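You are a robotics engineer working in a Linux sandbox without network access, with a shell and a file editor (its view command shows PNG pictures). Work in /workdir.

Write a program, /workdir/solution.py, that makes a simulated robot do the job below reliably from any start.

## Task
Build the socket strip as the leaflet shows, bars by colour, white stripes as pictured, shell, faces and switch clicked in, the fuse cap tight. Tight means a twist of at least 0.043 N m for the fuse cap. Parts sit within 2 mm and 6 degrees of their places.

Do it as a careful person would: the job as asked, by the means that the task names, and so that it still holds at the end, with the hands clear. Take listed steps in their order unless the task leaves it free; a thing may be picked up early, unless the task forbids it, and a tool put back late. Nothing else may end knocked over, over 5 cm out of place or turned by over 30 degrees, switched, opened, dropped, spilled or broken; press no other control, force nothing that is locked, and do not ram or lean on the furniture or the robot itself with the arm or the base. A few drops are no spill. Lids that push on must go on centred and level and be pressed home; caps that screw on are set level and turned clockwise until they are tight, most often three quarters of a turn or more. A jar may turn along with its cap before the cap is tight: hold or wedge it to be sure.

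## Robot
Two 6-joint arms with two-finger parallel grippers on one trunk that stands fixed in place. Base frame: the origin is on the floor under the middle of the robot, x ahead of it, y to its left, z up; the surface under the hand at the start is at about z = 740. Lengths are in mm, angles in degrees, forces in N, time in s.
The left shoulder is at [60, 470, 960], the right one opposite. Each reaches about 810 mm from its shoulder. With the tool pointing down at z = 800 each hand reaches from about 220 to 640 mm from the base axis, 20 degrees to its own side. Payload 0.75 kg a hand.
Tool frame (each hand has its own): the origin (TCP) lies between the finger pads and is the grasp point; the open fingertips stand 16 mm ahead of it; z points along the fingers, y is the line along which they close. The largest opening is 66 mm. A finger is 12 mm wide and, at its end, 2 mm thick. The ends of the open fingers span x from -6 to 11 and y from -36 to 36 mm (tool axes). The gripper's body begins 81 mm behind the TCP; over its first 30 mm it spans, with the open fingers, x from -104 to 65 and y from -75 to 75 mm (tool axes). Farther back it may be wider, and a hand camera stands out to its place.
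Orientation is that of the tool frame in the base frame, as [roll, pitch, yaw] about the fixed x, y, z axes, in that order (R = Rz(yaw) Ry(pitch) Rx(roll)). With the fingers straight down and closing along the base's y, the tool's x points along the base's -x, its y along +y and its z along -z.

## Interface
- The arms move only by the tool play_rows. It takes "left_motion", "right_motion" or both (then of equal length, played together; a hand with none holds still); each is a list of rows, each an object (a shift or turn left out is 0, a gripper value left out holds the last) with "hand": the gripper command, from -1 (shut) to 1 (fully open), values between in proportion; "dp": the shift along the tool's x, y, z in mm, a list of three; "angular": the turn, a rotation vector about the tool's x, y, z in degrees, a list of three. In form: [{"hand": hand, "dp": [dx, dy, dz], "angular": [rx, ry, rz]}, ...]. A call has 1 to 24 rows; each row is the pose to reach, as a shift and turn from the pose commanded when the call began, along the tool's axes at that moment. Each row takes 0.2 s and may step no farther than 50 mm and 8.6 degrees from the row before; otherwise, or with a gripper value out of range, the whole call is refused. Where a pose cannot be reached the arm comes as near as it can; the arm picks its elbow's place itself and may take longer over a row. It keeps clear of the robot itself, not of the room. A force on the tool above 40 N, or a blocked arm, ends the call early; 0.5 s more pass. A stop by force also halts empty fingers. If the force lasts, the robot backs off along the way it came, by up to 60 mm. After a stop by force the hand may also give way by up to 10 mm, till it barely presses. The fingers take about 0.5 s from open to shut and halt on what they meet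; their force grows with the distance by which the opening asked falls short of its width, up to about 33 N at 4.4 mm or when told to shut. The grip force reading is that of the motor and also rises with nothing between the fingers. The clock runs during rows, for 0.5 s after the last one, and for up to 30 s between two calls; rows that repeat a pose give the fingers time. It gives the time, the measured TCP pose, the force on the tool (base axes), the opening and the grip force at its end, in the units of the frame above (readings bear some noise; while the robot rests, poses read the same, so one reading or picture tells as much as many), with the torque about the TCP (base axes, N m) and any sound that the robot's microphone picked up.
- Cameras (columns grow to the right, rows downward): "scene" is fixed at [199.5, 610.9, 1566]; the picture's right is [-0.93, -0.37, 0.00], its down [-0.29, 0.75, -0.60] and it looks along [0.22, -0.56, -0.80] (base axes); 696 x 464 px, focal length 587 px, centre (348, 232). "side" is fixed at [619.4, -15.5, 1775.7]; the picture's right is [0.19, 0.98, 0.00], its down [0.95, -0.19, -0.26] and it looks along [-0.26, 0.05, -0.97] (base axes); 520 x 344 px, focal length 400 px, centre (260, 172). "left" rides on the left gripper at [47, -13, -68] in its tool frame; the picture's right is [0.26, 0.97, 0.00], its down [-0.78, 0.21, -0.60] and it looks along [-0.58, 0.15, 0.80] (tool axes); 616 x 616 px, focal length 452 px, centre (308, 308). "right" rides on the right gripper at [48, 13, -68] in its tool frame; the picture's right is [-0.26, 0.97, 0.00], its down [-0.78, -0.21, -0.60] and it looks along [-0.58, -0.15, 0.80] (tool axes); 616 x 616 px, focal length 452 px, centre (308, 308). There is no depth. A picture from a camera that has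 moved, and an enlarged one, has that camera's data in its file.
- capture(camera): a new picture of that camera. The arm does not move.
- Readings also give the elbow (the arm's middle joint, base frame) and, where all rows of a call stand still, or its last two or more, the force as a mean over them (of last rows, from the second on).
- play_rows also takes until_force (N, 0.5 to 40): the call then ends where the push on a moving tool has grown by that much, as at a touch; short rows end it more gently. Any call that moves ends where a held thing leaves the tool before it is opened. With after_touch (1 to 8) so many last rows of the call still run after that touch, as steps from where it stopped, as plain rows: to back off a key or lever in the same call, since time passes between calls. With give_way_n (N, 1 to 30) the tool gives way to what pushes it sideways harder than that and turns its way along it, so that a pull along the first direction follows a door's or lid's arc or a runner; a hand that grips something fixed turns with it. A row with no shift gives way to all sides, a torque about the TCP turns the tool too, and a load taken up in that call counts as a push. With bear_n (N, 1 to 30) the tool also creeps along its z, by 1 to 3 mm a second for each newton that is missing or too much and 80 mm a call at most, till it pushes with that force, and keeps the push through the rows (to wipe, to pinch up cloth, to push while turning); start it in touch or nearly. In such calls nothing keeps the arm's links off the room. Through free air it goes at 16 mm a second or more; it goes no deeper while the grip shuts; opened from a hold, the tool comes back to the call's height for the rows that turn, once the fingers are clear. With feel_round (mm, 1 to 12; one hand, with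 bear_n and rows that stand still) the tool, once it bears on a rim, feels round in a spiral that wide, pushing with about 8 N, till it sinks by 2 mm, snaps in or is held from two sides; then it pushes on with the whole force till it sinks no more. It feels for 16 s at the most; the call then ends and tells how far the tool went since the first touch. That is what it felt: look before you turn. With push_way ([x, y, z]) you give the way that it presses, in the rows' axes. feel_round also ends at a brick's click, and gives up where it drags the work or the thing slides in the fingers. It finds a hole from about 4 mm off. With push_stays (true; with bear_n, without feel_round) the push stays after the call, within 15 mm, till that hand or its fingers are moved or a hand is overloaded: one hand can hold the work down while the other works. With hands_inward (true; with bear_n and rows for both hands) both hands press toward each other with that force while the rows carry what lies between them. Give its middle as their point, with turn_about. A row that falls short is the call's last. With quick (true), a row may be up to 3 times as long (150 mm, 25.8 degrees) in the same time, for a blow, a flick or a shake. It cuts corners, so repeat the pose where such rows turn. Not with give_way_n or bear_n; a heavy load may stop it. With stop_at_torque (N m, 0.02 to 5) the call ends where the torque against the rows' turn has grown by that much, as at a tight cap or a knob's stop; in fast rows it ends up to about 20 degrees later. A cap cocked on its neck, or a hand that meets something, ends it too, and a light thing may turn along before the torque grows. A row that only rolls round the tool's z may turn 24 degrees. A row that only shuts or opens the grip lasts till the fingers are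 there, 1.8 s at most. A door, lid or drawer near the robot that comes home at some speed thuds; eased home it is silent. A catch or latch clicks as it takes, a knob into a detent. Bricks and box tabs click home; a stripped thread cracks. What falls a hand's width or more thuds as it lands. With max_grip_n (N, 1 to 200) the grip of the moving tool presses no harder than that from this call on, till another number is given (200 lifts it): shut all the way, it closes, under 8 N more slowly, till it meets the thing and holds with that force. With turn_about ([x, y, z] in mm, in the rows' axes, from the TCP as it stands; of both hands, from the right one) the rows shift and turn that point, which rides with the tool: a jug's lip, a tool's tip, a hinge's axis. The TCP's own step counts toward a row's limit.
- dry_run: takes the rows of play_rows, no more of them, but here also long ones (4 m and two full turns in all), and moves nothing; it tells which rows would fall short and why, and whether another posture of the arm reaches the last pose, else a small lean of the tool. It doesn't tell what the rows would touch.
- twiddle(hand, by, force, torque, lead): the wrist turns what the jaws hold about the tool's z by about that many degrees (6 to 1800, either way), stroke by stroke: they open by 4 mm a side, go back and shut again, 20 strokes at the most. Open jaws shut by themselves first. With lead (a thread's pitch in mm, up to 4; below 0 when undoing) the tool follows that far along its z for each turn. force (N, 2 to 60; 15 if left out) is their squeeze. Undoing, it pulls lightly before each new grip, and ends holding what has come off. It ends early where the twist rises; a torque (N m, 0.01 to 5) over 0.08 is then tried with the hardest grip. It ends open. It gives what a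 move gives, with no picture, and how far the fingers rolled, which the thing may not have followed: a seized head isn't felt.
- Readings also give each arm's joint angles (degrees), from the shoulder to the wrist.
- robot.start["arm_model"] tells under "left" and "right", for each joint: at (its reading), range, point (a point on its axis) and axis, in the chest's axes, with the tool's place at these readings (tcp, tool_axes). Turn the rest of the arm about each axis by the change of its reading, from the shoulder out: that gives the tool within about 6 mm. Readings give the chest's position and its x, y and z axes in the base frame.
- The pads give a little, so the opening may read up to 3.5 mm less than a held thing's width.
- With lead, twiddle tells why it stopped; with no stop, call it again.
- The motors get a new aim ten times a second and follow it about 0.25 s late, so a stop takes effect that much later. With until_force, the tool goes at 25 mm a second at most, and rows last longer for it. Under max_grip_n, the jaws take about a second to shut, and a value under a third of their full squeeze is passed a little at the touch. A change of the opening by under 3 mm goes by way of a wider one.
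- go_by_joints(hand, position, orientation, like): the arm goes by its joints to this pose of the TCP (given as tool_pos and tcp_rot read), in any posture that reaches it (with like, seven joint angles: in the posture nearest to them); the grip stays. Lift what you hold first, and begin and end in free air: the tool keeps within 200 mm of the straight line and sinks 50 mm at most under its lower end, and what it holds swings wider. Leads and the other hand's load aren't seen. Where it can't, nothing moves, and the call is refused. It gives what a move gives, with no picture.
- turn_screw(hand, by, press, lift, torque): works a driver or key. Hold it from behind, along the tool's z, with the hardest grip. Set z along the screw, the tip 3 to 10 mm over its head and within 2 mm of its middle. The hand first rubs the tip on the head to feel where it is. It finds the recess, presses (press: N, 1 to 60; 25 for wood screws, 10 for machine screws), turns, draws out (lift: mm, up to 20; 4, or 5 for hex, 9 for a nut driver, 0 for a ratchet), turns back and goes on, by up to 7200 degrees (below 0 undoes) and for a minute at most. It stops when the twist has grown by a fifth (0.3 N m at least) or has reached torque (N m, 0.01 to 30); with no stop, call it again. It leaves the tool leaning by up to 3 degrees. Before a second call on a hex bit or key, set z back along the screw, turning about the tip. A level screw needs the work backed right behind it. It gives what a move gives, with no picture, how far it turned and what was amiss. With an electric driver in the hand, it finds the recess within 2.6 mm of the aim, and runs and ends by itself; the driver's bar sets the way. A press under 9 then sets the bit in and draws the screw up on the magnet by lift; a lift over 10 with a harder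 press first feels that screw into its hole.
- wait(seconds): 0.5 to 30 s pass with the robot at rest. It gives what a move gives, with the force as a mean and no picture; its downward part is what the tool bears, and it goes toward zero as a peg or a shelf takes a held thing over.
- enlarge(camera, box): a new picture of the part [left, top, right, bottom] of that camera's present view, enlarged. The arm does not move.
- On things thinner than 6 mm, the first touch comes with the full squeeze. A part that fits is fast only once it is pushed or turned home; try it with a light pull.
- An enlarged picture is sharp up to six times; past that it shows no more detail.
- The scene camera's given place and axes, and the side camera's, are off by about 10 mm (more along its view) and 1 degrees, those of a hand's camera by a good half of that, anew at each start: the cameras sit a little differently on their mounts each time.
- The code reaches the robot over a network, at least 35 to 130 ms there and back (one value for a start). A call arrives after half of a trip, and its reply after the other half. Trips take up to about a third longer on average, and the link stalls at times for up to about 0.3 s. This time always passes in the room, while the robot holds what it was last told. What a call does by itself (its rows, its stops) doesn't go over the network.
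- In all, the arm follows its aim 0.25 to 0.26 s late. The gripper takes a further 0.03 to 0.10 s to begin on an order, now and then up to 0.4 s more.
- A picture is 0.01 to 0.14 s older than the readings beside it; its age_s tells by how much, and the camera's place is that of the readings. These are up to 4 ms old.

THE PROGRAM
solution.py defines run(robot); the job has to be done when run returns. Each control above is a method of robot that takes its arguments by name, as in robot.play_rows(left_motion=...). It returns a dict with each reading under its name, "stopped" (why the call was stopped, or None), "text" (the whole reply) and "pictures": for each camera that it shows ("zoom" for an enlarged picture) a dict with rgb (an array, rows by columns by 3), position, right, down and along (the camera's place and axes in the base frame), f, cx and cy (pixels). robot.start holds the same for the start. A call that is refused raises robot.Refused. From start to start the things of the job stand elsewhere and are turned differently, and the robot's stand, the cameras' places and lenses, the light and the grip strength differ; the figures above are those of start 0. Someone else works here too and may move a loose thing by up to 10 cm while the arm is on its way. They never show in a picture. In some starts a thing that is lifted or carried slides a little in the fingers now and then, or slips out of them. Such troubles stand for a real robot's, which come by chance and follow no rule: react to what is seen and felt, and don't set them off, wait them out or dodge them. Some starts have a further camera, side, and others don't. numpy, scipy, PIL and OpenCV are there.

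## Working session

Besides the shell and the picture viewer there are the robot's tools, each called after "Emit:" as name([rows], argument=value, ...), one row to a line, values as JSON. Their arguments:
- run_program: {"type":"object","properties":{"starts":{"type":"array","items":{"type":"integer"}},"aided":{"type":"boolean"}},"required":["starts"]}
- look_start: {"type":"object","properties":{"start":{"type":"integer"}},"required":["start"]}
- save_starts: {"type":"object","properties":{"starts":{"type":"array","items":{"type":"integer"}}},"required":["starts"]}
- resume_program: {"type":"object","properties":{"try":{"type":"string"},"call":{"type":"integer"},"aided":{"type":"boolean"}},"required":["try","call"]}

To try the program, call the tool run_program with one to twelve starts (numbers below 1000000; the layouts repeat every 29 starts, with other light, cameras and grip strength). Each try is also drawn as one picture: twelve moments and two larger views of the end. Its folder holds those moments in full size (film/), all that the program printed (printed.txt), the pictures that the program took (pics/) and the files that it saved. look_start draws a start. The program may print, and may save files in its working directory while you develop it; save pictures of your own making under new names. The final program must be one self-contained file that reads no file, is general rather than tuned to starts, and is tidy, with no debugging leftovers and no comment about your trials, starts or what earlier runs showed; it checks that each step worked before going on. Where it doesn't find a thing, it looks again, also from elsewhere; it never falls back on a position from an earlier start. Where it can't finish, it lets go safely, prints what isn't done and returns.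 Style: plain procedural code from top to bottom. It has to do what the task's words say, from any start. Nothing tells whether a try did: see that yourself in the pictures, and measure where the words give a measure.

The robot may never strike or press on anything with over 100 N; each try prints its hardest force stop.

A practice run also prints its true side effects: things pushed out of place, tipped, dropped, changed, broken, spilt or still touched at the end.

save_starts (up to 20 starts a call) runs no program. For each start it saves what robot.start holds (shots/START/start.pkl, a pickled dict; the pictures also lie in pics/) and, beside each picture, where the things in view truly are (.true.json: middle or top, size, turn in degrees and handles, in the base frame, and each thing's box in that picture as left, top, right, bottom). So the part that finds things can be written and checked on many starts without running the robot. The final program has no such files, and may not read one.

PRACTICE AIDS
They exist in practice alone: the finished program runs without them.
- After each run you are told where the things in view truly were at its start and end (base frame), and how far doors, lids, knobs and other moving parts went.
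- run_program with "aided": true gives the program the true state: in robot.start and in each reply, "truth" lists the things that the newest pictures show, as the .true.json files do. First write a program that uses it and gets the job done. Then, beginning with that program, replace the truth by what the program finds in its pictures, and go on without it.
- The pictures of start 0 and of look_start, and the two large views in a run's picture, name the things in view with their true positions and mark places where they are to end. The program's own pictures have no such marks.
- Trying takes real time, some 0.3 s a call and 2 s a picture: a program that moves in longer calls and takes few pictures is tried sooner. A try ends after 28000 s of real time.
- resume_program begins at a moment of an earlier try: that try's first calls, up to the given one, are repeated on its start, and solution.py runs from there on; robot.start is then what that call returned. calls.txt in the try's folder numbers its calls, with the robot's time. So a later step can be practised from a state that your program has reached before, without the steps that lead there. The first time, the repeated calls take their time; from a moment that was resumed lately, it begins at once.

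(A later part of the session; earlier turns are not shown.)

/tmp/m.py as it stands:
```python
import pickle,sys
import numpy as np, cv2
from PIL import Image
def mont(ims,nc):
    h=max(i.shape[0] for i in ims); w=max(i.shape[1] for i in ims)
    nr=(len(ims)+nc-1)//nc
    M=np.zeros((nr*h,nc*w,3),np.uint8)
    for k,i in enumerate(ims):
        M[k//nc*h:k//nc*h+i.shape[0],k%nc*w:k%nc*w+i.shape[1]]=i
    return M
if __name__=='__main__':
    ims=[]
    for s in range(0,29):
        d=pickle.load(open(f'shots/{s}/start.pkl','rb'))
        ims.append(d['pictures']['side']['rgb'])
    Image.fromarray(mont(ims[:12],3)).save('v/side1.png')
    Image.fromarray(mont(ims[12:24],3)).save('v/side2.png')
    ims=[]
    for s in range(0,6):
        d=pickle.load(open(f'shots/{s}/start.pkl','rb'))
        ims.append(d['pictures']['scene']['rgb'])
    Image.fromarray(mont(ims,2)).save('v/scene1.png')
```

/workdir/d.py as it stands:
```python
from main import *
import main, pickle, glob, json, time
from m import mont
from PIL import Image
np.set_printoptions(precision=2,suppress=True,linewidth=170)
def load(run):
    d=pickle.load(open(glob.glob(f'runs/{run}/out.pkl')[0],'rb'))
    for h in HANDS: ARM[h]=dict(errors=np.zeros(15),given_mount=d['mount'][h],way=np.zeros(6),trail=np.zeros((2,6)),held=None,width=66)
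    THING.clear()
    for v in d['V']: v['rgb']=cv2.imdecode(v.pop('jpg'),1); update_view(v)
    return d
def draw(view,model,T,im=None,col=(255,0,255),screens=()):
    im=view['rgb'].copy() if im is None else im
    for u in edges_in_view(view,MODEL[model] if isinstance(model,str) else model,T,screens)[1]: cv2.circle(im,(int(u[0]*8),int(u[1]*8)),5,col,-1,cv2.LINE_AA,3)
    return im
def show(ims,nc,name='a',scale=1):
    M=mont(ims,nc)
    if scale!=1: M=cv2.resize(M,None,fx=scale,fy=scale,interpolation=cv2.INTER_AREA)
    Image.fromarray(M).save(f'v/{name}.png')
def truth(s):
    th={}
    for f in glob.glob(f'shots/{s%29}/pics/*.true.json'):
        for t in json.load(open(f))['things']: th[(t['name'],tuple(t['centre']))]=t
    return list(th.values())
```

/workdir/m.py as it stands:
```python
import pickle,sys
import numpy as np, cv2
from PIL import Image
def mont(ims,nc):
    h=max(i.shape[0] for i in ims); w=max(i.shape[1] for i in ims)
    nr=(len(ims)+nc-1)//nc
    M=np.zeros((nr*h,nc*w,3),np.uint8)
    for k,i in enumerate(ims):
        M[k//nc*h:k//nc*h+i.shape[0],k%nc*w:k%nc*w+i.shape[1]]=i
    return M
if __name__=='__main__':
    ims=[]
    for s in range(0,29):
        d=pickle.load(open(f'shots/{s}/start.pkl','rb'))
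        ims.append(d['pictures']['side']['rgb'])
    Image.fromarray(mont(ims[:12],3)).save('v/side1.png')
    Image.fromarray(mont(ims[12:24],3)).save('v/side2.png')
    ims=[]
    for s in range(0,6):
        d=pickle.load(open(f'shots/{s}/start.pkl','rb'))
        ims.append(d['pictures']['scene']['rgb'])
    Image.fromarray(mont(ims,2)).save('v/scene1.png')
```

Emit:
run_program(starts=[6,19], aided=true)

```text
start 6: the program ran to its end; ended at 145 s after 79 calls; force stops 0; side effects: none; picture: runs/011_start6/film.png
truly, at the start (base frame, mm): lower shell middle [509.0, 70.0, 762.0], turned -90.0 degrees; brown contact bar middle [359.0, 287.0, 764.0], turned -90.0 degrees; green contact bar middle [394.0, 287.0, 764.0], turned -90.0 degrees; blue contact bar middle [429.0, 287.0, 764.0], turned -90.0 degrees; power inlet middle [284.0, 247.0, 756.0], turned 94.0 degrees; fuse holder middle [546.0, 369.0, 773.0], turned 12.0 degrees; ceramic fuse middle [357.0, -100.0, 769.0], turned -90.0 degrees; safety shutter middle [310.0, -132.0, 754.0], turned 54.0 degrees; safety shutter middle [430.0, -286.0, 746.0], turned 114.0 degrees; safety shutter middle [360.0, -354.0, 746.0], turned -120.0 degrees; upper shell middle [414.0, 70.0, 762.0], turned -90.0 degrees; switch button middle [613.0, -6.0, 763.0], turned -25.0 degrees; fuse cap middle [288.0, -180.0, 747.0], turned 15.0 degrees; socket face middle [490.0, -121.0, 758.0], turned -163.0 degrees; socket face middle [549.0, -323.0, 750.0], turned -40.0 degrees; socket face middle [584.0, -152.0, 758.0], turned -90.0 degrees
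truly, at the end (base frame, mm): lower shell middle [509.0, 70.0, 762.0], turned -90.0 degrees; brown contact bar middle [359.0, 287.0, 764.0], turned -90.0 degrees; green contact bar middle [394.0, 287.0, 764.0], turned -90.0 degrees; blue contact bar middle [429.0, 287.0, 764.0], turned -90.0 degrees; power inlet middle [284.0, 247.0, 756.0], turned 94.0 degrees; fuse holder middle [546.0, 369.0, 773.0], turned 12.0 degrees; safety shutter middle [310.0, -132.0, 754.0], turned 54.0 degrees; safety shutter middle [430.0, -286.0, 746.0], turned 114.0 degrees; safety shutter middle [360.0, -354.0, 746.0], turned -120.0 degrees; upper shell middle [414.0, 70.0, 762.0], turned -90.0 degrees; switch button middle [613.0, -6.0, 763.0], turned -25.0 degrees; fuse cap middle [288.0, -180.0, 747.0], turned 15.0 degrees; socket face middle [490.0, -121.0, 758.0], turned -163.0 degrees; socket face middle [549.0, -323.0, 750.0], turned -40.0 degrees; socket face middle [584.0, -152.0, 758.0], turned -90.0 degrees; folded white t-shirt middle [492.0, 566.0, 769.0], turned -89.0 degrees
truly, parts that move: card tray left inner wall turns from 90 (shut) to 0 (open) degrees: 0 at the start, 0 to 0 on the way, 0 at the end
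left [ 0.4 -0.2  0.5 -2.8 -2.   1.4 -4.1 -0.4  0.1 -4.8 -1.9 11.7 -0.5 -0.1
  0.3]
right [ 0.2 -0.1 -0.1  1.4 -1.1  2.2  4.1  0.4 -0.2 -1.5 -3.1 -0.4 -0.2  0.6
 -0.3]
off [3.2 6.3 0. ]

start 19: the program ran to its end; ended at 163 s after 82 calls; force stops 0; side effects: none; picture: runs/011_start19/film.png
truly, at the start (base frame, mm): lower shell middle [509.0, 120.0, 762.0], turned -90.0 degrees; brown contact bar middle [359.0, 337.0, 764.0], turned -90.0 degrees; green contact bar middle [394.0, 337.0, 764.0], turned -90.0 degrees; blue contact bar middle [429.0, 337.0, 764.0], turned -90.0 degrees; power inlet middle [590.0, 260.0, 763.0], turned 78.0 degrees; fuse holder middle [662.0, 129.0, 763.0], turned 55.0 degrees; ceramic fuse middle [357.0, -50.0, 769.0], turned -90.0 degrees; safety shutter middle [362.0, 12.0, 757.0], turned -108.0 degrees; safety shutter middle [565.0, -7.0, 757.0], turned -157.0 degrees; safety shutter middle [578.0, -247.0, 746.0], turned -81.0 degrees; upper shell middle [414.0, 120.0, 762.0], turned -90.0 degrees; switch button middle [435.0, -53.0, 763.0], turned 41.0 degrees; fuse cap middle [288.0, -224.0, 747.0], turned 123.0 degrees; socket face middle [499.0, -60.0, 758.0], turned -90.0 degrees; socket face middle [483.0, -130.0, 758.0], turned -138.0 degrees; socket face middle [584.0, -102.0, 758.0], turned -90.0 degrees
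truly, at the end (base frame, mm): lower shell middle [509.0, 120.0, 762.0], turned -90.0 degrees; brown contact bar middle [359.0, 337.0, 764.0], turned -90.0 degrees; green contact bar middle [394.0, 337.0, 764.0], turned -90.0 degrees; blue contact bar middle [429.0, 337.0, 764.0], turned -90.0 degrees; power inlet middle [590.0, 260.0, 763.0], turned 78.0 degrees; fuse holder middle [662.0, 129.0, 763.0], turned 55.0 degrees; ceramic fuse middle [357.0, -50.0, 769.0], turned -90.0 degrees; safety shutter middle [362.0, 12.0, 757.0], turned -108.0 degrees; safety shutter middle [565.0, -7.0, 757.0], turned -157.0 degrees; safety shutter middle [578.0, -247.0, 746.0], turned -81.0 degrees; upper shell middle [414.0, 120.0, 762.0], turned -90.0 degrees; switch button middle [435.0, -53.0, 763.0], turned 41.0 degrees; fuse cap middle [288.0, -224.0, 747.0], turned 123.0 degrees; socket face middle [499.0, -60.0, 758.0], turned -90.0 degrees; socket face middle [483.0, -130.0, 758.0], turned -138.0 degrees; socket face middle [584.0, -102.0, 758.0], turned -90.0 degrees
left [ 0.2 -0.2  0.3 -1.3 -1.2  0.2 -5.  -0.6 -0.4 -0.7 -2.   7.4 -0.1  0.1
 -0.6]
right [ 0.  -0.   0.4  0.4  0.5 -3.   5.   0.6  1.8  0.4  3.2 -4.5 -0.  -0.2
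 -0.1]
off [-1.2  2.2  0. ]
```

```bash
cd /workdir; python -c "
from d import *
ims=[]
for r in ('011_start6','011_start19'):
    d=load(r); ims+=[cv2.resize(v['rgb'],(220,220),interpolation=cv2.INTER_AREA) for v in d['V'][12:]]
show(ims,8)"; ls -l --time-style=full-iso runs/011_start6/pics | sed -n '2p;$p'; ls -l --time-style=full-iso solution.py
```

```text
-rw-r--r-- 1 agent agent    194 1970-01-01 00:00:00.000000000 +0000 000_left.json
-rw-r--r-- 1 agent agent 420419 1970-01-01 00:00:00.000000000 +0000 097_zoom.png
-rw-r--r-- 1 agent agent 1533 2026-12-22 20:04:04.602220001 +0000 solution.py
```

View /workdir/v/a.png

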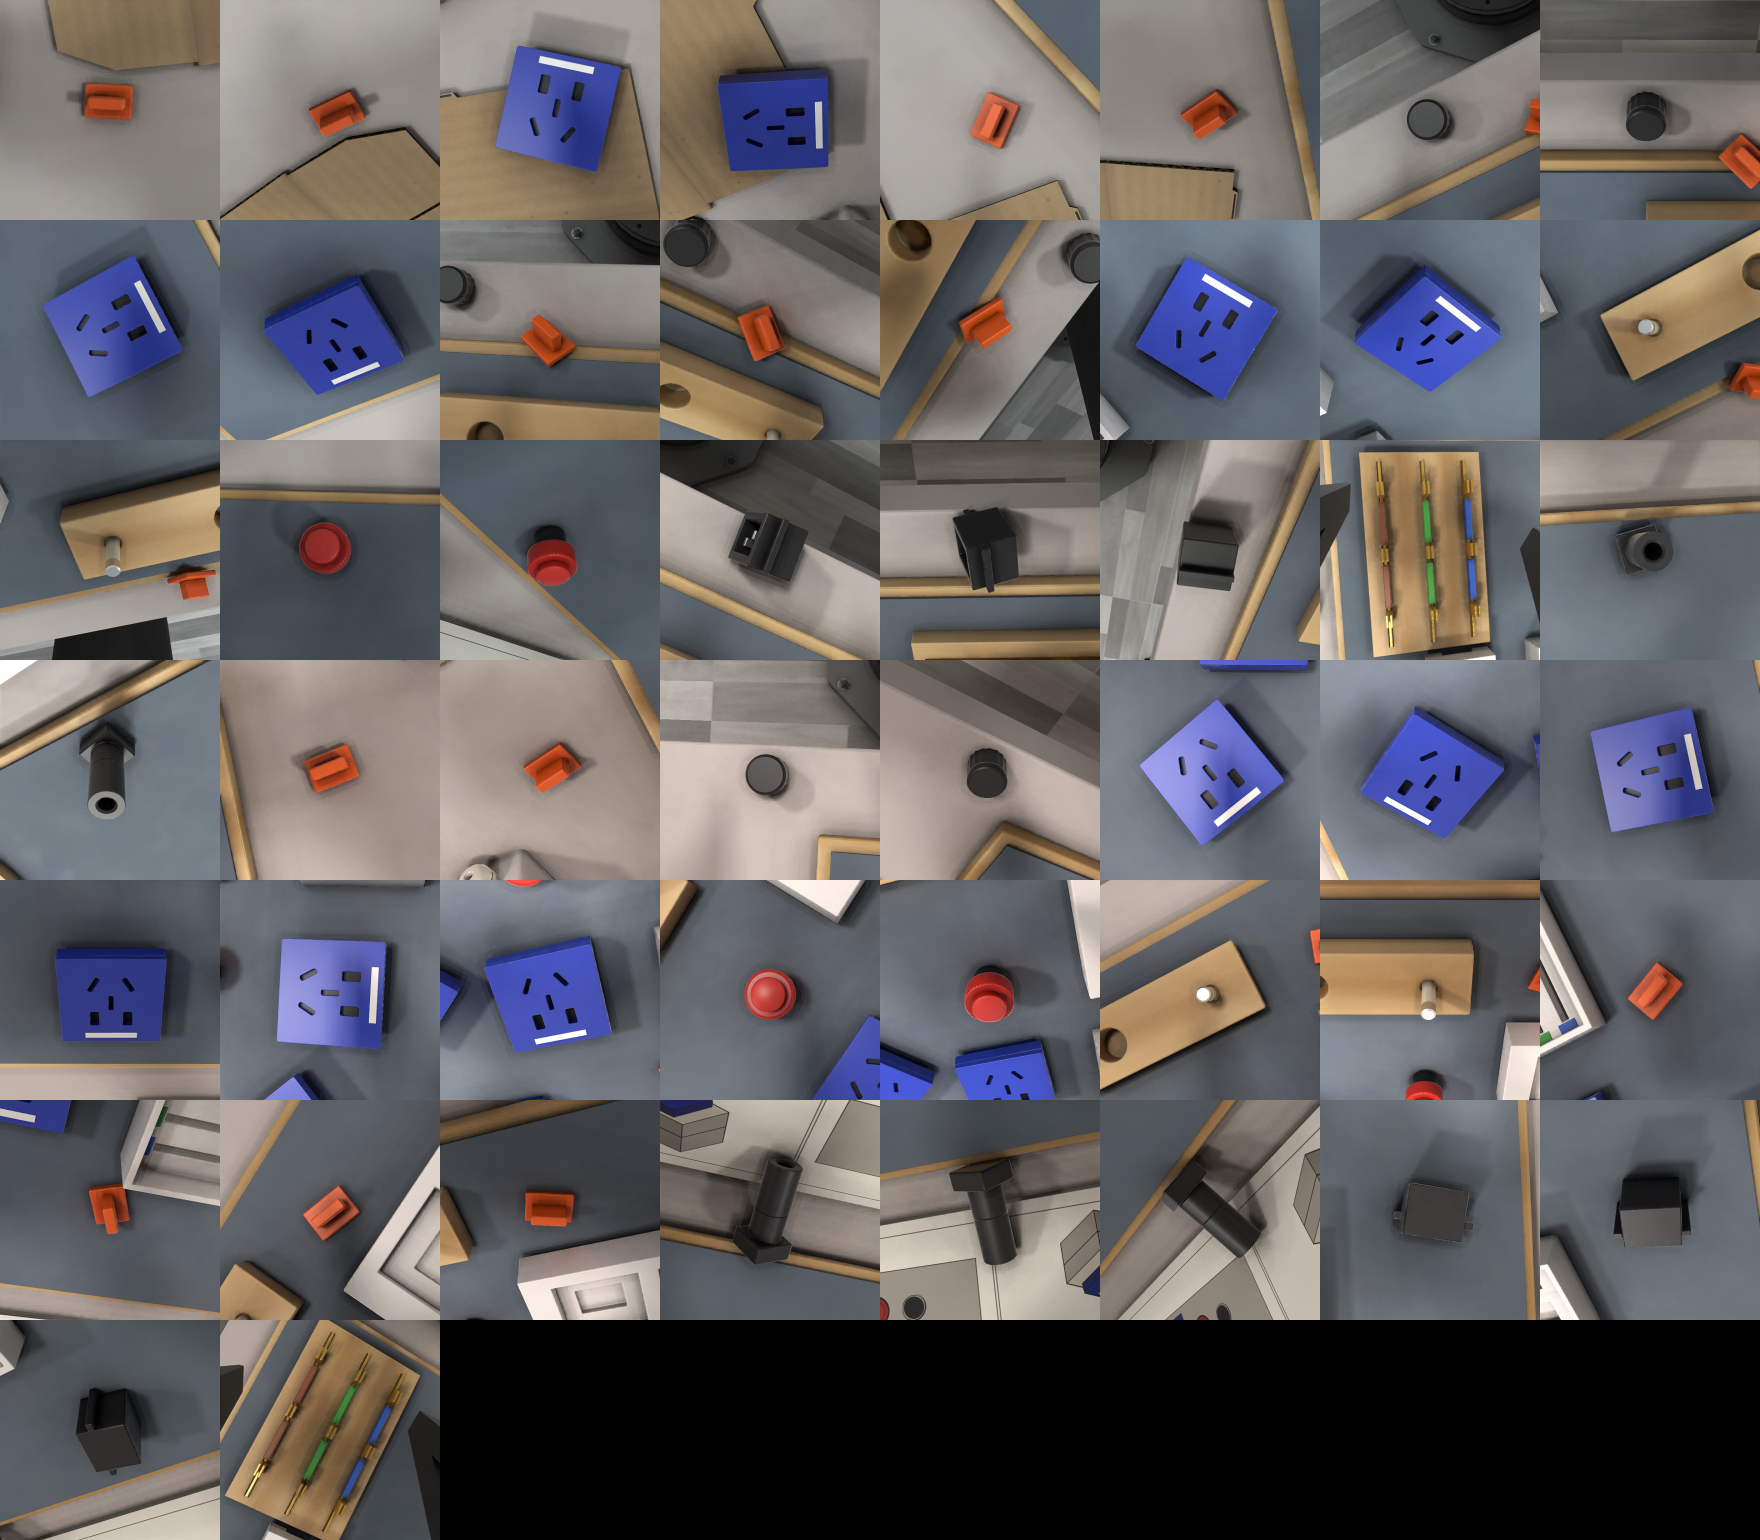

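Emit:
run_program(starts=[1,4,5,7,8,9,10,12,13,16,20,27], aided=true)

```text
start 1: the program ran to its end; ended at 164 s after 84 calls; force stops 0; side effects: none; picture: runs/012_start1/film.png
truly, at the start (base frame, mm): lower shell middle [502.0, 67.0, 762.0], turned -89.0 degrees; brown contact bar middle [349.0, 282.0, 764.0], turned -89.0 degrees; green contact bar middle [384.0, 282.0, 764.0], turned -89.0 degrees; blue contact bar middle [419.0, 283.0, 764.0], turned -89.0 degrees; power inlet middle [563.0, 312.0, 763.0], turned 12.0 degrees; fuse holder middle [582.0, 222.0, 773.0], turned 130.0 degrees; ceramic fuse middle [352.0, -105.0, 769.0], turned -89.0 degrees; safety shutter middle [588.0, -6.0, 757.0], turned 110.0 degrees; safety shutter middle [353.0, 128.0, 757.0], turned -163.0 degrees; safety shutter middle [398.0, -312.0, 749.0], turned 100.0 degrees; upper shell middle [407.0, 65.0, 762.0], turned -89.0 degrees; switch button middle [650.0, -34.0, 752.0], turned -60.0 degrees; fuse cap middle [361.0, -267.0, 749.0], turned 2.0 degrees; socket face middle [494.0, -114.0, 758.0], turned -89.0 degrees; socket face middle [545.0, -209.0, 758.0], turned 65.0 degrees; socket face middle [643.0, -181.0, 756.0], turned -90.0 degrees
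truly, at the end (base frame, mm): lower shell middle [502.0, 67.0, 762.0], turned -89.0 degrees; brown contact bar middle [349.0, 282.0, 764.0], turned -89.0 degrees; green contact bar middle [384.0, 282.0, 764.0], turned -89.0 degrees; blue contact bar middle [419.0, 283.0, 764.0], turned -89.0 degrees; power inlet middle [563.0, 312.0, 763.0], turned 12.0 degrees; fuse holder middle [582.0, 222.0, 773.0], turned 130.0 degrees; ceramic fuse middle [352.0, -105.0, 769.0], turned -89.0 degrees; safety shutter middle [588.0, -6.0, 757.0], turned 110.0 degrees; safety shutter middle [353.0, 128.0, 757.0], turned -163.0 degrees; safety shutter middle [398.0, -312.0, 749.0], turned 100.0 degrees; upper shell middle [407.0, 65.0, 762.0], turned -89.0 degrees; switch button middle [650.0, -34.0, 752.0], turned -60.0 degrees; fuse cap middle [361.0, -267.0, 749.0], turned 2.0 degrees; socket face middle [494.0, -114.0, 758.0], turned -89.0 degrees; socket face middle [545.0, -209.0, 758.0], turned 65.0 degrees; socket face middle [643.0, -181.0, 756.0], turned -90.0 degrees
left [-0.3 -0.3  0.  -0.4  0.6 -1.6  1.9  0.6 -1.9  4.   0.9  2.2 -0.   0.6
  0. ]
right [-0.2 -0.3 -0.1  2.1 -2.2  4.2 -1.9 -0.6 -1.5  1.4 -1.8  3.3  0.1  0.3
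 -0.1]
off [3.  4.4 0. ]

start 4: the program ran to its end; ended at 170 s after 85 calls; force stops 0; side effects: none; picture: runs/012_start4/film.png
truly, at the start (base frame, mm): lower shell middle [509.0, 70.0, 762.0], turned -90.0 degrees; brown contact bar middle [359.0, 287.0, 764.0], turned -90.0 degrees; green contact bar middle [394.0, 287.0, 764.0], turned -90.0 degrees; blue contact bar middle [429.0, 287.0, 764.0], turned -90.0 degrees; power inlet middle [602.0, 260.0, 763.0], turned 85.0 degrees; fuse holder middle [637.0, 99.0, 773.0], turned 11.0 degrees; ceramic fuse middle [357.0, -100.0, 769.0], turned -90.0 degrees; safety shutter middle [309.0, 74.0, 753.0], turned 115.0 degrees; safety shutter middle [631.0, -43.0, 757.0], turned -53.0 degrees; safety shutter middle [573.0, -28.0, 757.0], turned -34.0 degrees; upper shell middle [414.0, 70.0, 762.0], turned -90.0 degrees; switch button middle [399.0, -152.0, 763.0], turned 173.0 degrees; fuse cap middle [300.0, -197.0, 749.0], turned -74.0 degrees; socket face middle [462.0, -114.0, 758.0], turned -80.0 degrees; socket face middle [513.0, -231.0, 758.0], turned 31.0 degrees; socket face middle [645.0, -152.0, 757.0], turned -45.0 degrees
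truly, at the end (base frame, mm): lower shell middle [509.0, 70.0, 762.0], turned -90.0 degrees; brown contact bar middle [359.0, 287.0, 764.0], turned -90.0 degrees; green contact bar middle [394.0, 287.0, 764.0], turned -90.0 degrees; blue contact bar middle [429.0, 287.0, 764.0], turned -90.0 degrees; power inlet middle [602.0, 260.0, 763.0], turned 85.0 degrees; fuse holder middle [637.0, 99.0, 773.0], turned 11.0 degrees; ceramic fuse middle [357.0, -100.0, 769.0], turned -90.0 degrees; safety shutter middle [309.0, 74.0, 753.0], turned 115.0 degrees; safety shutter middle [631.0, -43.0, 757.0], turned -53.0 degrees; safety shutter middle [573.0, -28.0, 757.0], turned -34.0 degrees; upper shell middle [414.0, 70.0, 762.0], turned -90.0 degrees; switch button middle [399.0, -152.0, 763.0], turned 173.0 degrees; fuse cap middle [300.0, -197.0, 749.0], turned -74.0 degrees; socket face middle [462.0, -114.0, 758.0], turned -80.0 degrees; socket face middle [513.0, -231.0, 758.0], turned 31.0 degrees; socket face middle [645.0, -152.0, 757.0], turned -45.0 degrees
left [-0.7 -0.3 -0.   2.8 -0.3 -2.4 -3.7  2.7 -1.  -3.3  0.8  0.7  0.3 -0.4
  0.4]
right [-0.9 -0.3  0.3  2.9  1.7  2.2  3.7 -2.7  0.4  0.9  2.4 -4.2 -0.1 -0.4
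 -0.2]
off [-2.7 -0.1  0. ]

start 5: the program ran to its end; ended at 168 s after 83 calls; force stops 0; side effects: none; picture: runs/012_start5/film.png
truly, at the start (base frame, mm): lower shell middle [509.0, 70.0, 762.0], turned -90.0 degrees; brown contact bar middle [359.0, 287.0, 764.0], turned -90.0 degrees; green contact bar middle [394.0, 287.0, 764.0], turned -90.0 degrees; blue contact bar middle [429.0, 287.0, 764.0], turned -90.0 degrees; power inlet middle [293.0, 231.0, 752.0], turned 113.0 degrees; fuse holder middle [464.0, 279.0, 773.0], turned -11.0 degrees; ceramic fuse middle [357.0, -100.0, 769.0], turned -90.0 degrees; safety shutter middle [585.0, -208.0, 757.0], turned 79.0 degrees; safety shutter middle [628.0, 16.0, 757.0], turned -46.0 degrees; safety shutter middle [293.0, -85.0, 746.0], turned -142.0 degrees; upper shell middle [405.0, 54.0, 762.0], turned 79.0 degrees; switch button middle [601.0, -53.0, 763.0], turned -160.0 degrees; fuse cap middle [376.0, -324.0, 747.0], turned 81.0 degrees; socket face middle [499.0, -110.0, 758.0], turned -90.0 degrees; socket face middle [463.0, -257.0, 754.0], turned -5.0 degrees; socket face middle [537.0, -196.0, 758.0], turned -180.0 degrees
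truly, at the end (base frame, mm): lower shell middle [509.0, 70.0, 762.0], turned -90.0 degrees; brown contact bar middle [359.0, 287.0, 764.0], turned -90.0 degrees; green contact bar middle [394.0, 287.0, 764.0], turned -90.0 degrees; blue contact bar middle [429.0, 287.0, 764.0], turned -90.0 degrees; power inlet middle [293.0, 231.0, 752.0], turned 113.0 degrees; fuse holder middle [464.0, 279.0, 773.0], turned -11.0 degrees; ceramic fuse middle [357.0, -100.0, 769.0], turned -90.0 degrees; safety shutter middle [585.0, -208.0, 757.0], turned 79.0 degrees; safety shutter middle [628.0, 16.0, 757.0], turned -46.0 degrees; safety shutter middle [293.0, -85.0, 746.0], turned -142.0 degrees; upper shell middle [405.0, 54.0, 762.0], turned 79.0 degrees; switch button middle [601.0, -53.0, 763.0], turned -160.0 degrees; fuse cap middle [376.0, -324.0, 747.0], turned 81.0 degrees; socket face middle [499.0, -110.0, 758.0], turned -90.0 degrees; socket face middle [463.0, -257.0, 754.0], turned -5.0 degrees; socket face middle [537.0, -196.0, 758.0], turned -180.0 degrees
left [-0.5 -0.2 -0.4  0.6  0.2 -0.3 -5.3  1.2 -3.4 -2.3  2.7 -2.8  0.   0.7
 -0.2]
right [-0.7 -0.2 -0.5  3.2  1.7  3.1  5.3 -1.2 -2.8 -5.9  0.6 -3.9 -0.  -0.8
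  0.3]
off [-0.9  3.2  0. ]

start 7: the program ran to its end; ended at 163 s after 83 calls; force stops 0; side effects: none; picture: runs/012_start7/film.png
truly, at the start (base frame, mm): lower shell middle [509.0, 70.0, 762.0], turned -90.0 degrees; brown contact bar middle [359.0, 287.0, 764.0], turned -90.0 degrees; green contact bar middle [394.0, 287.0, 764.0], turned -90.0 degrees; blue contact bar middle [429.0, 287.0, 764.0], turned -90.0 degrees; power inlet middle [518.0, 242.0, 763.0], turned 26.0 degrees; fuse holder middle [637.0, -12.0, 773.0], turned 6.0 degrees; ceramic fuse middle [357.0, -100.0, 769.0], turned -90.0 degrees; safety shutter middle [563.0, -264.0, 745.0], turned 2.0 degrees; safety shutter middle [288.0, -244.0, 746.0], turned 129.0 degrees; safety shutter middle [352.0, -313.0, 748.0], turned -149.0 degrees; upper shell middle [414.0, 70.0, 762.0], turned -90.0 degrees; switch button middle [292.0, -165.0, 752.0], turned -108.0 degrees; fuse cap middle [386.0, -233.0, 758.0], turned -172.0 degrees; socket face middle [499.0, -110.0, 758.0], turned -90.0 degrees; socket face middle [485.0, -188.0, 758.0], turned 11.0 degrees; socket face middle [584.0, -152.0, 758.0], turned -90.0 degrees
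truly, at the end (base frame, mm): lower shell middle [509.0, 70.0, 762.0], turned -90.0 degrees; brown contact bar middle [359.0, 287.0, 764.0], turned -90.0 degrees; green contact bar middle [394.0, 287.0, 764.0], turned -90.0 degrees; blue contact bar middle [429.0, 287.0, 764.0], turned -90.0 degrees; power inlet middle [518.0, 242.0, 763.0], turned 26.0 degrees; fuse holder middle [637.0, -12.0, 773.0], turned 6.0 degrees; safety shutter middle [563.0, -264.0, 745.0], turned 2.0 degrees; safety shutter middle [288.0, -244.0, 746.0], turned 129.0 degrees; safety shutter middle [352.0, -313.0, 748.0], turned -149.0 degrees; upper shell middle [414.0, 70.0, 762.0], turned -90.0 degrees; switch button middle [292.0, -165.0, 752.0], turned -108.0 degrees; fuse cap middle [386.0, -233.0, 758.0], turned -172.0 degrees; socket face middle [499.0, -110.0, 758.0], turned -90.0 degrees; socket face middle [485.0, -188.0, 758.0], turned 11.0 degrees; socket face middle [584.0, -152.0, 758.0], turned -90.0 degrees; card tray left outer wall middle [375.0, -427.0, 741.0], turned to -0.0 degrees (shut 90.0, open 0.0)
truly, parts that move: card tray left outer wall turns from 90 (shut) to 0 (open) degrees: -0 at the start, -0 to -0 on the way, -0 at the end
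left [-0.2 -0.1  0.6 -0.7 -0.9 -1.3 -2.4 -0.1  1.1 -4.2  4.   0.2  0.4 -0.2
  0. ]
right [-0.2 -0.1  0.1  1.8 -0.3 -0.6  2.4  0.1 -0.8  0.2  5.8  6.1  0.   0.2
  0.6]
off [0.  3.1 0. ]

start 8: the program ran to its end; ended at 159 s after 83 calls; force stops 0; side effects: none; picture: runs/012_start8/film.png
truly, at the start (base frame, mm): lower shell middle [496.0, -35.0, 762.0], turned 85.0 degrees; brown contact bar middle [359.0, 187.0, 764.0], turned -90.0 degrees; green contact bar middle [394.0, 187.0, 764.0], turned -90.0 degrees; blue contact bar middle [429.0, 187.0, 764.0], turned -90.0 degrees; power inlet middle [588.0, 86.0, 763.0], turned 122.0 degrees; fuse holder middle [571.0, -40.0, 773.0], turned 74.0 degrees; ceramic fuse middle [357.0, -200.0, 769.0], turned -90.0 degrees; safety shutter middle [288.0, -227.0, 746.0], turned 156.0 degrees; safety shutter middle [658.0, -72.0, 746.0], turned -97.0 degrees; safety shutter middle [356.0, -48.0, 757.0], turned 8.0 degrees; upper shell middle [414.0, -30.0, 762.0], turned -90.0 degrees; switch button middle [413.0, -210.0, 763.0], turned 130.0 degrees; fuse cap middle [384.0, -268.0, 758.0], turned 87.0 degrees; socket face middle [499.0, -210.0, 758.0], turned -90.0 degrees; socket face middle [498.0, -372.0, 754.0], turned -37.0 degrees; socket face middle [573.0, -229.0, 758.0], turned -136.0 degrees
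truly, at the end (base frame, mm): lower shell middle [496.0, -35.0, 762.0], turned 85.0 degrees; brown contact bar middle [359.0, 187.0, 764.0], turned -90.0 degrees; green contact bar middle [394.0, 187.0, 764.0], turned -90.0 degrees; blue contact bar middle [429.0, 187.0, 764.0], turned -90.0 degrees; power inlet middle [588.0, 86.0, 763.0], turned 122.0 degrees; fuse holder middle [571.0, -40.0, 773.0], turned 74.0 degrees; ceramic fuse middle [357.0, -200.0, 769.0], turned -90.0 degrees; safety shutter middle [288.0, -227.0, 746.0], turned 156.0 degrees; safety shutter middle [658.0, -72.0, 746.0], turned -97.0 degrees; safety shutter middle [356.0, -48.0, 757.0], turned 8.0 degrees; upper shell middle [414.0, -30.0, 762.0], turned -90.0 degrees; switch button middle [413.0, -210.0, 763.0], turned 130.0 degrees; fuse cap middle [384.0, -268.0, 758.0], turned 87.0 degrees; socket face middle [499.0, -210.0, 758.0], turned -90.0 degrees; socket face middle [498.0, -372.0, 754.0], turned -37.0 degrees; socket face middle [573.0, -229.0, 758.0], turned -136.0 degrees
left [ 0.1 -0.1 -0.1  1.1  0.4 -4.9  3.  -2.3 -0.2 -1.8  1.2 11.  -0.   0.6
 -0.4]
right [ 0.3  0.1  0.3 -3.2  0.8 -0.4 -3.   2.3  0.9  1.  -3.2  6.1  0.   0.3
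 -0.1]
off [-2.5 -5.4  0. ]

start 9: the program ran to its end; ended at 170 s after 84 calls; force stops 0; side effects: none; picture: runs/012_start9/film.png
truly, at the start (base frame, mm): lower shell middle [459.0, 70.0, 762.0], turned -90.0 degrees; brown contact bar middle [309.0, 287.0, 764.0], turned -90.0 degrees; green contact bar middle [344.0, 287.0, 764.0], turned -90.0 degrees; blue contact bar middle [379.0, 287.0, 764.0], turned -90.0 degrees; power inlet middle [535.0, 182.0, 763.0], turned 34.0 degrees; fuse holder middle [301.0, 149.0, 773.0], turned -42.0 degrees; ceramic fuse middle [307.0, -100.0, 769.0], turned -90.0 degrees; safety shutter middle [276.0, -362.0, 749.0], turned 129.0 degrees; safety shutter middle [280.0, 54.0, 757.0], turned 167.0 degrees; safety shutter middle [258.0, -181.0, 752.0], turned -11.0 degrees; upper shell middle [364.0, 70.0, 762.0], turned -90.0 degrees; switch button middle [631.0, -39.0, 752.0], turned -86.0 degrees; fuse cap middle [284.0, -262.0, 747.0], turned -156.0 degrees; socket face middle [449.0, -110.0, 758.0], turned -90.0 degrees; socket face middle [477.0, -192.0, 758.0], turned -34.0 degrees; socket face middle [557.0, -170.0, 758.0], turned 104.0 degrees
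truly, at the end (base frame, mm): lower shell middle [459.0, 70.0, 762.0], turned -90.0 degrees; brown contact bar middle [309.0, 287.0, 764.0], turned -90.0 degrees; green contact bar middle [344.0, 287.0, 764.0], turned -90.0 degrees; blue contact bar middle [379.0, 287.0, 764.0], turned -90.0 degrees; power inlet middle [535.0, 182.0, 763.0], turned 34.0 degrees; fuse holder middle [301.0, 149.0, 773.0], turned -42.0 degrees; ceramic fuse middle [307.0, -100.0, 769.0], turned -90.0 degrees; safety shutter middle [276.0, -362.0, 749.0], turned 129.0 degrees; safety shutter middle [280.0, 54.0, 757.0], turned 167.0 degrees; safety shutter middle [258.0, -181.0, 752.0], turned -11.0 degrees; upper shell middle [364.0, 70.0, 762.0], turned -90.0 degrees; switch button middle [631.0, -39.0, 752.0], turned -86.0 degrees; fuse cap middle [284.0, -262.0, 747.0], turned -156.0 degrees; socket face middle [449.0, -110.0, 758.0], turned -90.0 degrees; socket face middle [477.0, -192.0, 758.0], turned -34.0 degrees; socket face middle [557.0, -170.0, 758.0], turned 104.0 degrees
left [ 0.2  0.2  0.  -0.5 -2.1 -2.  -3.8 -0.   0.6 -5.1 -5.1 -7.3  0.4  0.4
 -0.2]
right [-0.   0.   0.1  0.2  0.2  0.5  3.8  0.   1.7 -8.1 -0.2  3.9 -0.3 -0.2
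 -0. ]
off [2.8 0.8 0. ]

start 10: the program ran to its end; ended at 155 s after 80 calls; force stops 0; side effects: none; picture: runs/012_start10/film.png
truly, at the start (base frame, mm): lower shell middle [582.0, 54.0, 762.0], turned -65.0 degrees; brown contact bar middle [359.0, 237.0, 764.0], turned -90.0 degrees; green contact bar middle [394.0, 237.0, 764.0], turned -90.0 degrees; blue contact bar middle [429.0, 237.0, 764.0], turned -90.0 degrees; power inlet middle [599.0, 242.0, 763.0], turned 130.0 degrees; fuse holder middle [493.0, 311.0, 773.0], turned 129.0 degrees; ceramic fuse middle [357.0, -150.0, 769.0], turned -90.0 degrees; safety shutter middle [360.0, -101.0, 757.0], turned -139.0 degrees; safety shutter middle [460.0, -247.0, 757.0], turned 32.0 degrees; safety shutter middle [635.0, -109.0, 757.0], turned 78.0 degrees; upper shell middle [414.0, 20.0, 762.0], turned -90.0 degrees; switch button middle [542.0, -226.0, 763.0], turned -151.0 degrees; fuse cap middle [391.0, -272.0, 758.0], turned 70.0 degrees; socket face middle [568.0, -124.0, 758.0], turned -158.0 degrees; socket face middle [594.0, -316.0, 753.0], turned 67.0 degrees; socket face middle [648.0, -196.0, 756.0], turned -4.0 degrees
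truly, at the end (base frame, mm): lower shell middle [582.0, 54.0, 762.0], turned -65.0 degrees; brown contact bar middle [359.0, 237.0, 764.0], turned -90.0 degrees; green contact bar middle [394.0, 237.0, 764.0], turned -90.0 degrees; blue contact bar middle [429.0, 237.0, 764.0], turned -90.0 degrees; power inlet middle [599.0, 242.0, 763.0], turned 130.0 degrees; fuse holder middle [493.0, 311.0, 773.0], turned 129.0 degrees; safety shutter middle [360.0, -101.0, 757.0], turned -139.0 degrees; safety shutter middle [460.0, -247.0, 757.0], turned 32.0 degrees; safety shutter middle [635.0, -109.0, 757.0], turned 78.0 degrees; upper shell middle [414.0, 20.0, 762.0], turned -90.0 degrees; switch button middle [542.0, -226.0, 763.0], turned -151.0 degrees; fuse cap middle [391.0, -272.0, 758.0], turned 70.0 degrees; socket face middle [568.0, -124.0, 758.0], turned -158.0 degrees; socket face middle [594.0, -316.0, 753.0], turned 67.0 degrees; socket face middle [648.0, -196.0, 756.0], turned -4.0 degrees; card tray left front ear middle [350.0, -450.0, 741.0], turned to 0.0 degrees (shut 90.0, open 0.0)
truly, parts that move: card tray left front ear turns from 90 (shut) to 0 (open) degrees: 0 at the start, 0 to 0 on the way, 0 at the end
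left [ 0.4 -0.1  0.5 -0.4  0.7  3.   9.1 -1.1  1.3  4.9  6.4 -4.4 -0.3 -0.3
  0.2]
right [ 0.7  0.6 -0.1 -2.9 -2.6  4.  -9.1  1.1  2.2  1.1 -6.3  3.4  0.1  0.7
 -0.1]
off [ 2.1 -2.   0. ]

start 12: the program ran to its end; ended at 156 s after 80 calls; force stops 0; side effects: none; picture: runs/012_start12/film.png
truly, at the start (base frame, mm): lower shell middle [509.0, 70.0, 762.0], turned -90.0 degrees; brown contact bar middle [359.0, 287.0, 764.0], turned -90.0 degrees; green contact bar middle [394.0, 287.0, 764.0], turned -90.0 degrees; blue contact bar middle [429.0, 287.0, 764.0], turned -90.0 degrees; power inlet middle [591.0, 335.0, 763.0], turned 116.0 degrees; fuse holder middle [345.0, 150.0, 773.0], turned 162.0 degrees; ceramic fuse middle [357.0, -100.0, 769.0], turned -90.0 degrees; safety shutter middle [322.0, -83.0, 757.0], turned 54.0 degrees; safety shutter middle [462.0, -261.0, 746.0], turned 103.0 degrees; safety shutter middle [341.0, -210.0, 757.0], turned -3.0 degrees; upper shell middle [414.0, 70.0, 762.0], turned -90.0 degrees; switch button middle [545.0, -112.0, 763.0], turned -45.0 degrees; fuse cap middle [293.0, -171.0, 747.0], turned 118.0 degrees; socket face middle [451.0, -131.0, 758.0], turned -13.0 degrees; socket face middle [528.0, -182.0, 758.0], turned -157.0 degrees; socket face middle [616.0, -155.0, 758.0], turned -71.0 degrees
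truly, at the end (base frame, mm): lower shell middle [509.0, 70.0, 762.0], turned -90.0 degrees; brown contact bar middle [359.0, 287.0, 764.0], turned -90.0 degrees; green contact bar middle [394.0, 287.0, 764.0], turned -90.0 degrees; blue contact bar middle [429.0, 287.0, 764.0], turned -90.0 degrees; power inlet middle [591.0, 335.0, 763.0], turned 116.0 degrees; fuse holder middle [345.0, 150.0, 773.0], turned 162.0 degrees; safety shutter middle [322.0, -83.0, 757.0], turned 54.0 degrees; safety shutter middle [462.0, -261.0, 746.0], turned 103.0 degrees; safety shutter middle [341.0, -210.0, 757.0], turned -3.0 degrees; upper shell middle [414.0, 70.0, 762.0], turned -90.0 degrees; switch button middle [545.0, -112.0, 763.0], turned -45.0 degrees; fuse cap middle [293.0, -171.0, 747.0], turned 118.0 degrees; socket face middle [451.0, -131.0, 758.0], turned -13.0 degrees; socket face middle [528.0, -182.0, 758.0], turned -157.0 degrees; socket face middle [616.0, -155.0, 758.0], turned -71.0 degrees; folded white t-shirt middle [493.0, 566.0, 769.0], turned -89.0 degrees
left [ 0.4 -0.1  0.   0.  -0.2  1.2  3.2 -1.4 -0.8  0.5  4.3  5.1  0.2  0.2
 -0.3]
right [ 0.6 -0.   0.2 -3.4 -0.4  1.5 -3.2  1.4 -0.9  0.8  3.8 -3.7  0.1 -0.2
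  0.5]
off [ 0.5 -4.3  0. ]

start 13: the program ran to its end; ended at 161 s after 85 calls; force stops 0; side effects: none; picture: runs/012_start13/film.png
truly, at the start (base frame, mm): lower shell middle [509.0, 70.0, 762.0], turned -90.0 degrees; brown contact bar middle [359.0, 287.0, 764.0], turned -90.0 degrees; green contact bar middle [394.0, 287.0, 764.0], turned -90.0 degrees; blue contact bar middle [429.0, 287.0, 764.0], turned -90.0 degrees; power inlet middle [581.0, 181.0, 763.0], turned 83.0 degrees; fuse holder middle [620.0, 140.0, 773.0], turned -141.0 degrees; safety shutter middle [650.0, -205.0, 752.0], turned -7.0 degrees; safety shutter middle [597.0, -204.0, 757.0], turned 64.0 degrees; safety shutter middle [400.0, -103.0, 757.0], turned 163.0 degrees; upper shell middle [414.0, 70.0, 762.0], turned -90.0 degrees; switch button middle [302.0, -96.0, 751.0], turned -87.0 degrees; fuse cap middle [303.0, -218.0, 747.0], turned 113.0 degrees; socket face middle [499.0, -110.0, 758.0], turned -90.0 degrees; socket face middle [548.0, -334.0, 749.0], turned -50.0 degrees; socket face middle [584.0, -152.0, 758.0], turned -90.0 degrees; grey work board middle [479.0, 70.0, 752.0], turned -90.0 degrees
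truly, at the end (base frame, mm): lower shell middle [509.0, 70.0, 762.0], turned -90.0 degrees; brown contact bar middle [359.0, 287.0, 764.0], turned -90.0 degrees; green contact bar middle [394.0, 287.0, 764.0], turned -90.0 degrees; blue contact bar middle [429.0, 287.0, 764.0], turned -90.0 degrees; power inlet middle [581.0, 181.0, 763.0], turned 83.0 degrees; fuse holder middle [620.0, 140.0, 773.0], turned -141.0 degrees; safety shutter middle [650.0, -205.0, 752.0], turned -7.0 degrees; safety shutter middle [597.0, -204.0, 757.0], turned 64.0 degrees; safety shutter middle [400.0, -103.0, 757.0], turned 163.0 degrees; upper shell middle [414.0, 70.0, 762.0], turned -90.0 degrees; switch button middle [302.0, -96.0, 751.0], turned -87.0 degrees; fuse cap middle [303.0, -218.0, 747.0], turned 113.0 degrees; socket face middle [499.0, -110.0, 758.0], turned -90.0 degrees; socket face middle [548.0, -334.0, 749.0], turned -50.0 degrees; socket face middle [584.0, -152.0, 758.0], turned -90.0 degrees; card tray left front ear middle [377.0, -440.0, 741.0], turned to -0.0 degrees (shut 90.0, open 0.0)
truly, parts that move: card tray left front ear turns from 90 (shut) to 0 (open) degrees: -0 at the start, -0 to -0 on the way, -0 at the end; card tray left inner wall turns from 90 (shut) to 0 (open) degrees: 0 at the start, 0 to 0 on the way, 0 at the end
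left [-0.2 -0.1 -0.   0.6  0.2  1.7 -1.6  0.7 -0.4 -0.5  2.6  7.2 -0.2  0.4
 -0. ]
right [-0.3 -0.2  0.1  0.9  1.   5.4  1.6 -0.7 -0.8 -1.9  7.3 -4.3 -0.3 -0.1
 -0.2]
off [-2.2 -0.   0. ]

start 16: the program ran to its end; ended at 150 s after 81 calls; force stops 0; side effects: none; picture: runs/012_start16/film.png
truly, at the start (base frame, mm): lower shell middle [509.0, 70.0, 762.0], turned -90.0 degrees; brown contact bar middle [359.0, 287.0, 764.0], turned -90.0 degrees; green contact bar middle [394.0, 287.0, 764.0], turned -90.0 degrees; blue contact bar middle [429.0, 287.0, 764.0], turned -90.0 degrees; power inlet middle [287.0, 303.0, 751.0], turned -166.0 degrees; fuse holder middle [500.0, 227.0, 773.0], turned -21.0 degrees; ceramic fuse middle [357.0, -100.0, 769.0], turned -90.0 degrees; safety shutter middle [288.0, -152.0, 746.0], turned -20.0 degrees; safety shutter middle [564.0, 133.0, 757.0], turned 42.0 degrees; safety shutter middle [571.0, -284.0, 746.0], turned 131.0 degrees; upper shell middle [414.0, 70.0, 762.0], turned -90.0 degrees; switch button middle [302.0, -291.0, 752.0], turned 178.0 degrees; fuse cap middle [300.0, -203.0, 749.0], turned 88.0 degrees; socket face middle [499.0, -110.0, 758.0], turned -90.0 degrees; socket face middle [447.0, -266.0, 755.0], turned -21.0 degrees; socket face middle [590.0, -174.0, 758.0], turned -176.0 degrees
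truly, at the end (base frame, mm): lower shell middle [509.0, 70.0, 762.0], turned -90.0 degrees; brown contact bar middle [359.0, 287.0, 764.0], turned -90.0 degrees; green contact bar middle [394.0, 287.0, 764.0], turned -90.0 degrees; blue contact bar middle [429.0, 287.0, 764.0], turned -90.0 degrees; power inlet middle [287.0, 303.0, 751.0], turned -166.0 degrees; fuse holder middle [500.0, 227.0, 773.0], turned -21.0 degrees; ceramic fuse middle [357.0, -100.0, 769.0], turned -90.0 degrees; safety shutter middle [288.0, -152.0, 746.0], turned -20.0 degrees; safety shutter middle [564.0, 133.0, 757.0], turned 42.0 degrees; safety shutter middle [571.0, -284.0, 746.0], turned 131.0 degrees; upper shell middle [414.0, 70.0, 762.0], turned -90.0 degrees; switch button middle [302.0, -291.0, 752.0], turned 178.0 degrees; fuse cap middle [300.0, -203.0, 749.0], turned 88.0 degrees; socket face middle [499.0, -110.0, 758.0], turned -90.0 degrees; socket face middle [447.0, -266.0, 755.0], turned -21.0 degrees; socket face middle [590.0, -174.0, 758.0], turned -176.0 degrees
left [-0.4 -0.2 -0.2  4.2  0.3  1.9  6.3  0.9 -0.7  3.8 -2.5 16.5  0.2  0.5
 -0.7]
right [ -0.1   0.   -0.4  -2.3   0.8   1.9  -6.3  -0.9  -2.4  -7.    0.9 -18.5
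  -0.3   0.6   0.4]
off [ 0.7 -9.2  0. ]

start 20: the program ran to its end; ended at 146 s after 79 calls; force stops 0; side effects: none; picture: runs/012_start20/film.png
truly, at the start (base frame, mm): lower shell middle [509.0, -30.0, 762.0], turned -90.0 degrees; brown contact bar middle [359.0, 187.0, 764.0], turned -90.0 degrees; green contact bar middle [394.0, 187.0, 764.0], turned -90.0 degrees; blue contact bar middle [429.0, 187.0, 764.0], turned -90.0 degrees; power inlet middle [545.0, 151.0, 763.0], turned -65.0 degrees; fuse holder middle [608.0, -15.0, 773.0], turned 158.0 degrees; ceramic fuse middle [357.0, -200.0, 769.0], turned -90.0 degrees; safety shutter middle [565.0, -333.0, 757.0], turned 132.0 degrees; safety shutter middle [504.0, -363.0, 751.0], turned 142.0 degrees; safety shutter middle [634.0, -263.0, 757.0], turned -28.0 degrees; upper shell middle [383.0, -34.0, 762.0], turned -99.0 degrees; switch button middle [292.0, -335.0, 752.0], turned -91.0 degrees; fuse cap middle [298.0, -293.0, 747.0], turned -105.0 degrees; socket face middle [453.0, -212.0, 758.0], turned -144.0 degrees; socket face middle [450.0, -327.0, 758.0], turned 100.0 degrees; socket face middle [584.0, -252.0, 758.0], turned -90.0 degrees
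truly, at the end (base frame, mm): lower shell middle [509.0, -30.0, 762.0], turned -90.0 degrees; brown contact bar middle [359.0, 187.0, 764.0], turned -90.0 degrees; green contact bar middle [394.0, 187.0, 764.0], turned -90.0 degrees; blue contact bar middle [429.0, 187.0, 764.0], turned -90.0 degrees; power inlet middle [545.0, 151.0, 763.0], turned -65.0 degrees; fuse holder middle [608.0, -15.0, 773.0], turned 158.0 degrees; ceramic fuse middle [357.0, -200.0, 769.0], turned -90.0 degrees; safety shutter middle [565.0, -333.0, 757.0], turned 132.0 degrees; safety shutter middle [504.0, -363.0, 751.0], turned 142.0 degrees; safety shutter middle [634.0, -263.0, 757.0], turned -28.0 degrees; upper shell middle [383.0, -34.0, 762.0], turned -99.0 degrees; switch button middle [292.0, -335.0, 752.0], turned -91.0 degrees; fuse cap middle [298.0, -293.0, 747.0], turned -105.0 degrees; socket face middle [453.0, -212.0, 758.0], turned -144.0 degrees; socket face middle [450.0, -327.0, 758.0], turned 100.0 degrees; socket face middle [584.0, -252.0, 758.0], turned -90.0 degrees
left [-0.2 -0.1  0.5  1.7  1.3  1.7  8.8  0.2  1.7  3.9 -2.8 -4.  -0.2  0.2
 -0.4]
right [ 0.1  0.5 -0.7 -1.2 -0.7  1.  -8.8 -0.2  0.1 -0.1  0.2  0.3  0.3 -0.2
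  0.4]
off [-1.7 -2.9  0. ]

start 27: the program ran to its end; ended at 155 s after 81 calls; force stops 0; side effects: none; picture: runs/012_start27/film.png
truly, at the start (base frame, mm): lower shell middle [509.0, 20.0, 762.0], turned -90.0 degrees; brown contact bar middle [359.0, 237.0, 764.0], turned -90.0 degrees; green contact bar middle [394.0, 237.0, 764.0], turned -90.0 degrees; blue contact bar middle [429.0, 237.0, 764.0], turned -90.0 degrees; power inlet middle [577.0, 171.0, 763.0], turned 149.0 degrees; fuse holder middle [543.0, 280.0, 773.0], turned -105.0 degrees; ceramic fuse middle [357.0, -150.0, 769.0], turned -90.0 degrees; safety shutter middle [556.0, -234.0, 757.0], turned -178.0 degrees; safety shutter middle [589.0, -116.0, 757.0], turned 73.0 degrees; safety shutter middle [397.0, -283.0, 757.0], turned 56.0 degrees; upper shell middle [414.0, 20.0, 762.0], turned -90.0 degrees; switch button middle [492.0, -316.0, 752.0], turned 60.0 degrees; fuse cap middle [278.0, -225.0, 747.0], turned 76.0 degrees; socket face middle [499.0, -160.0, 758.0], turned -90.0 degrees; socket face middle [499.0, -245.0, 758.0], turned -90.0 degrees; socket face middle [565.0, -179.0, 758.0], turned 7.0 degrees
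truly, at the end (base frame, mm): lower shell middle [509.0, 20.0, 762.0], turned -90.0 degrees; brown contact bar middle [359.0, 237.0, 764.0], turned -90.0 degrees; green contact bar middle [394.0, 237.0, 764.0], turned -90.0 degrees; blue contact bar middle [429.0, 237.0, 764.0], turned -90.0 degrees; power inlet middle [577.0, 171.0, 763.0], turned 149.0 degrees; fuse holder middle [543.0, 280.0, 773.0], turned -105.0 degrees; ceramic fuse middle [357.0, -150.0, 769.0], turned -90.0 degrees; safety shutter middle [556.0, -234.0, 757.0], turned -178.0 degrees; safety shutter middle [589.0, -116.0, 757.0], turned 73.0 degrees; safety shutter middle [397.0, -283.0, 757.0], turned 56.0 degrees; upper shell middle [414.0, 20.0, 762.0], turned -90.0 degrees; switch button middle [492.0, -316.0, 752.0], turned 60.0 degrees; fuse cap middle [278.0, -225.0, 747.0], turned 76.0 degrees; socket face middle [499.0, -160.0, 758.0], turned -90.0 degrees; socket face middle [499.0, -245.0, 758.0], turned -90.0 degrees; socket face middle [565.0, -179.0, 758.0], turned 7.0 degrees
left [ 0.6  0.2  0.  -2.8 -0.5 -3.7 -2.5 -1.6  0.9 -4.   6.3 -0.3  0.1 -0.1
  0.3]
right [  0.4   0.3   0.1  -0.7  -0.6   2.    2.5   1.6   2.1  -0.4  -4.8 -11.3
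  -0.6  -0.3  -0. ]
off [1.9 2.8 0. ]
```

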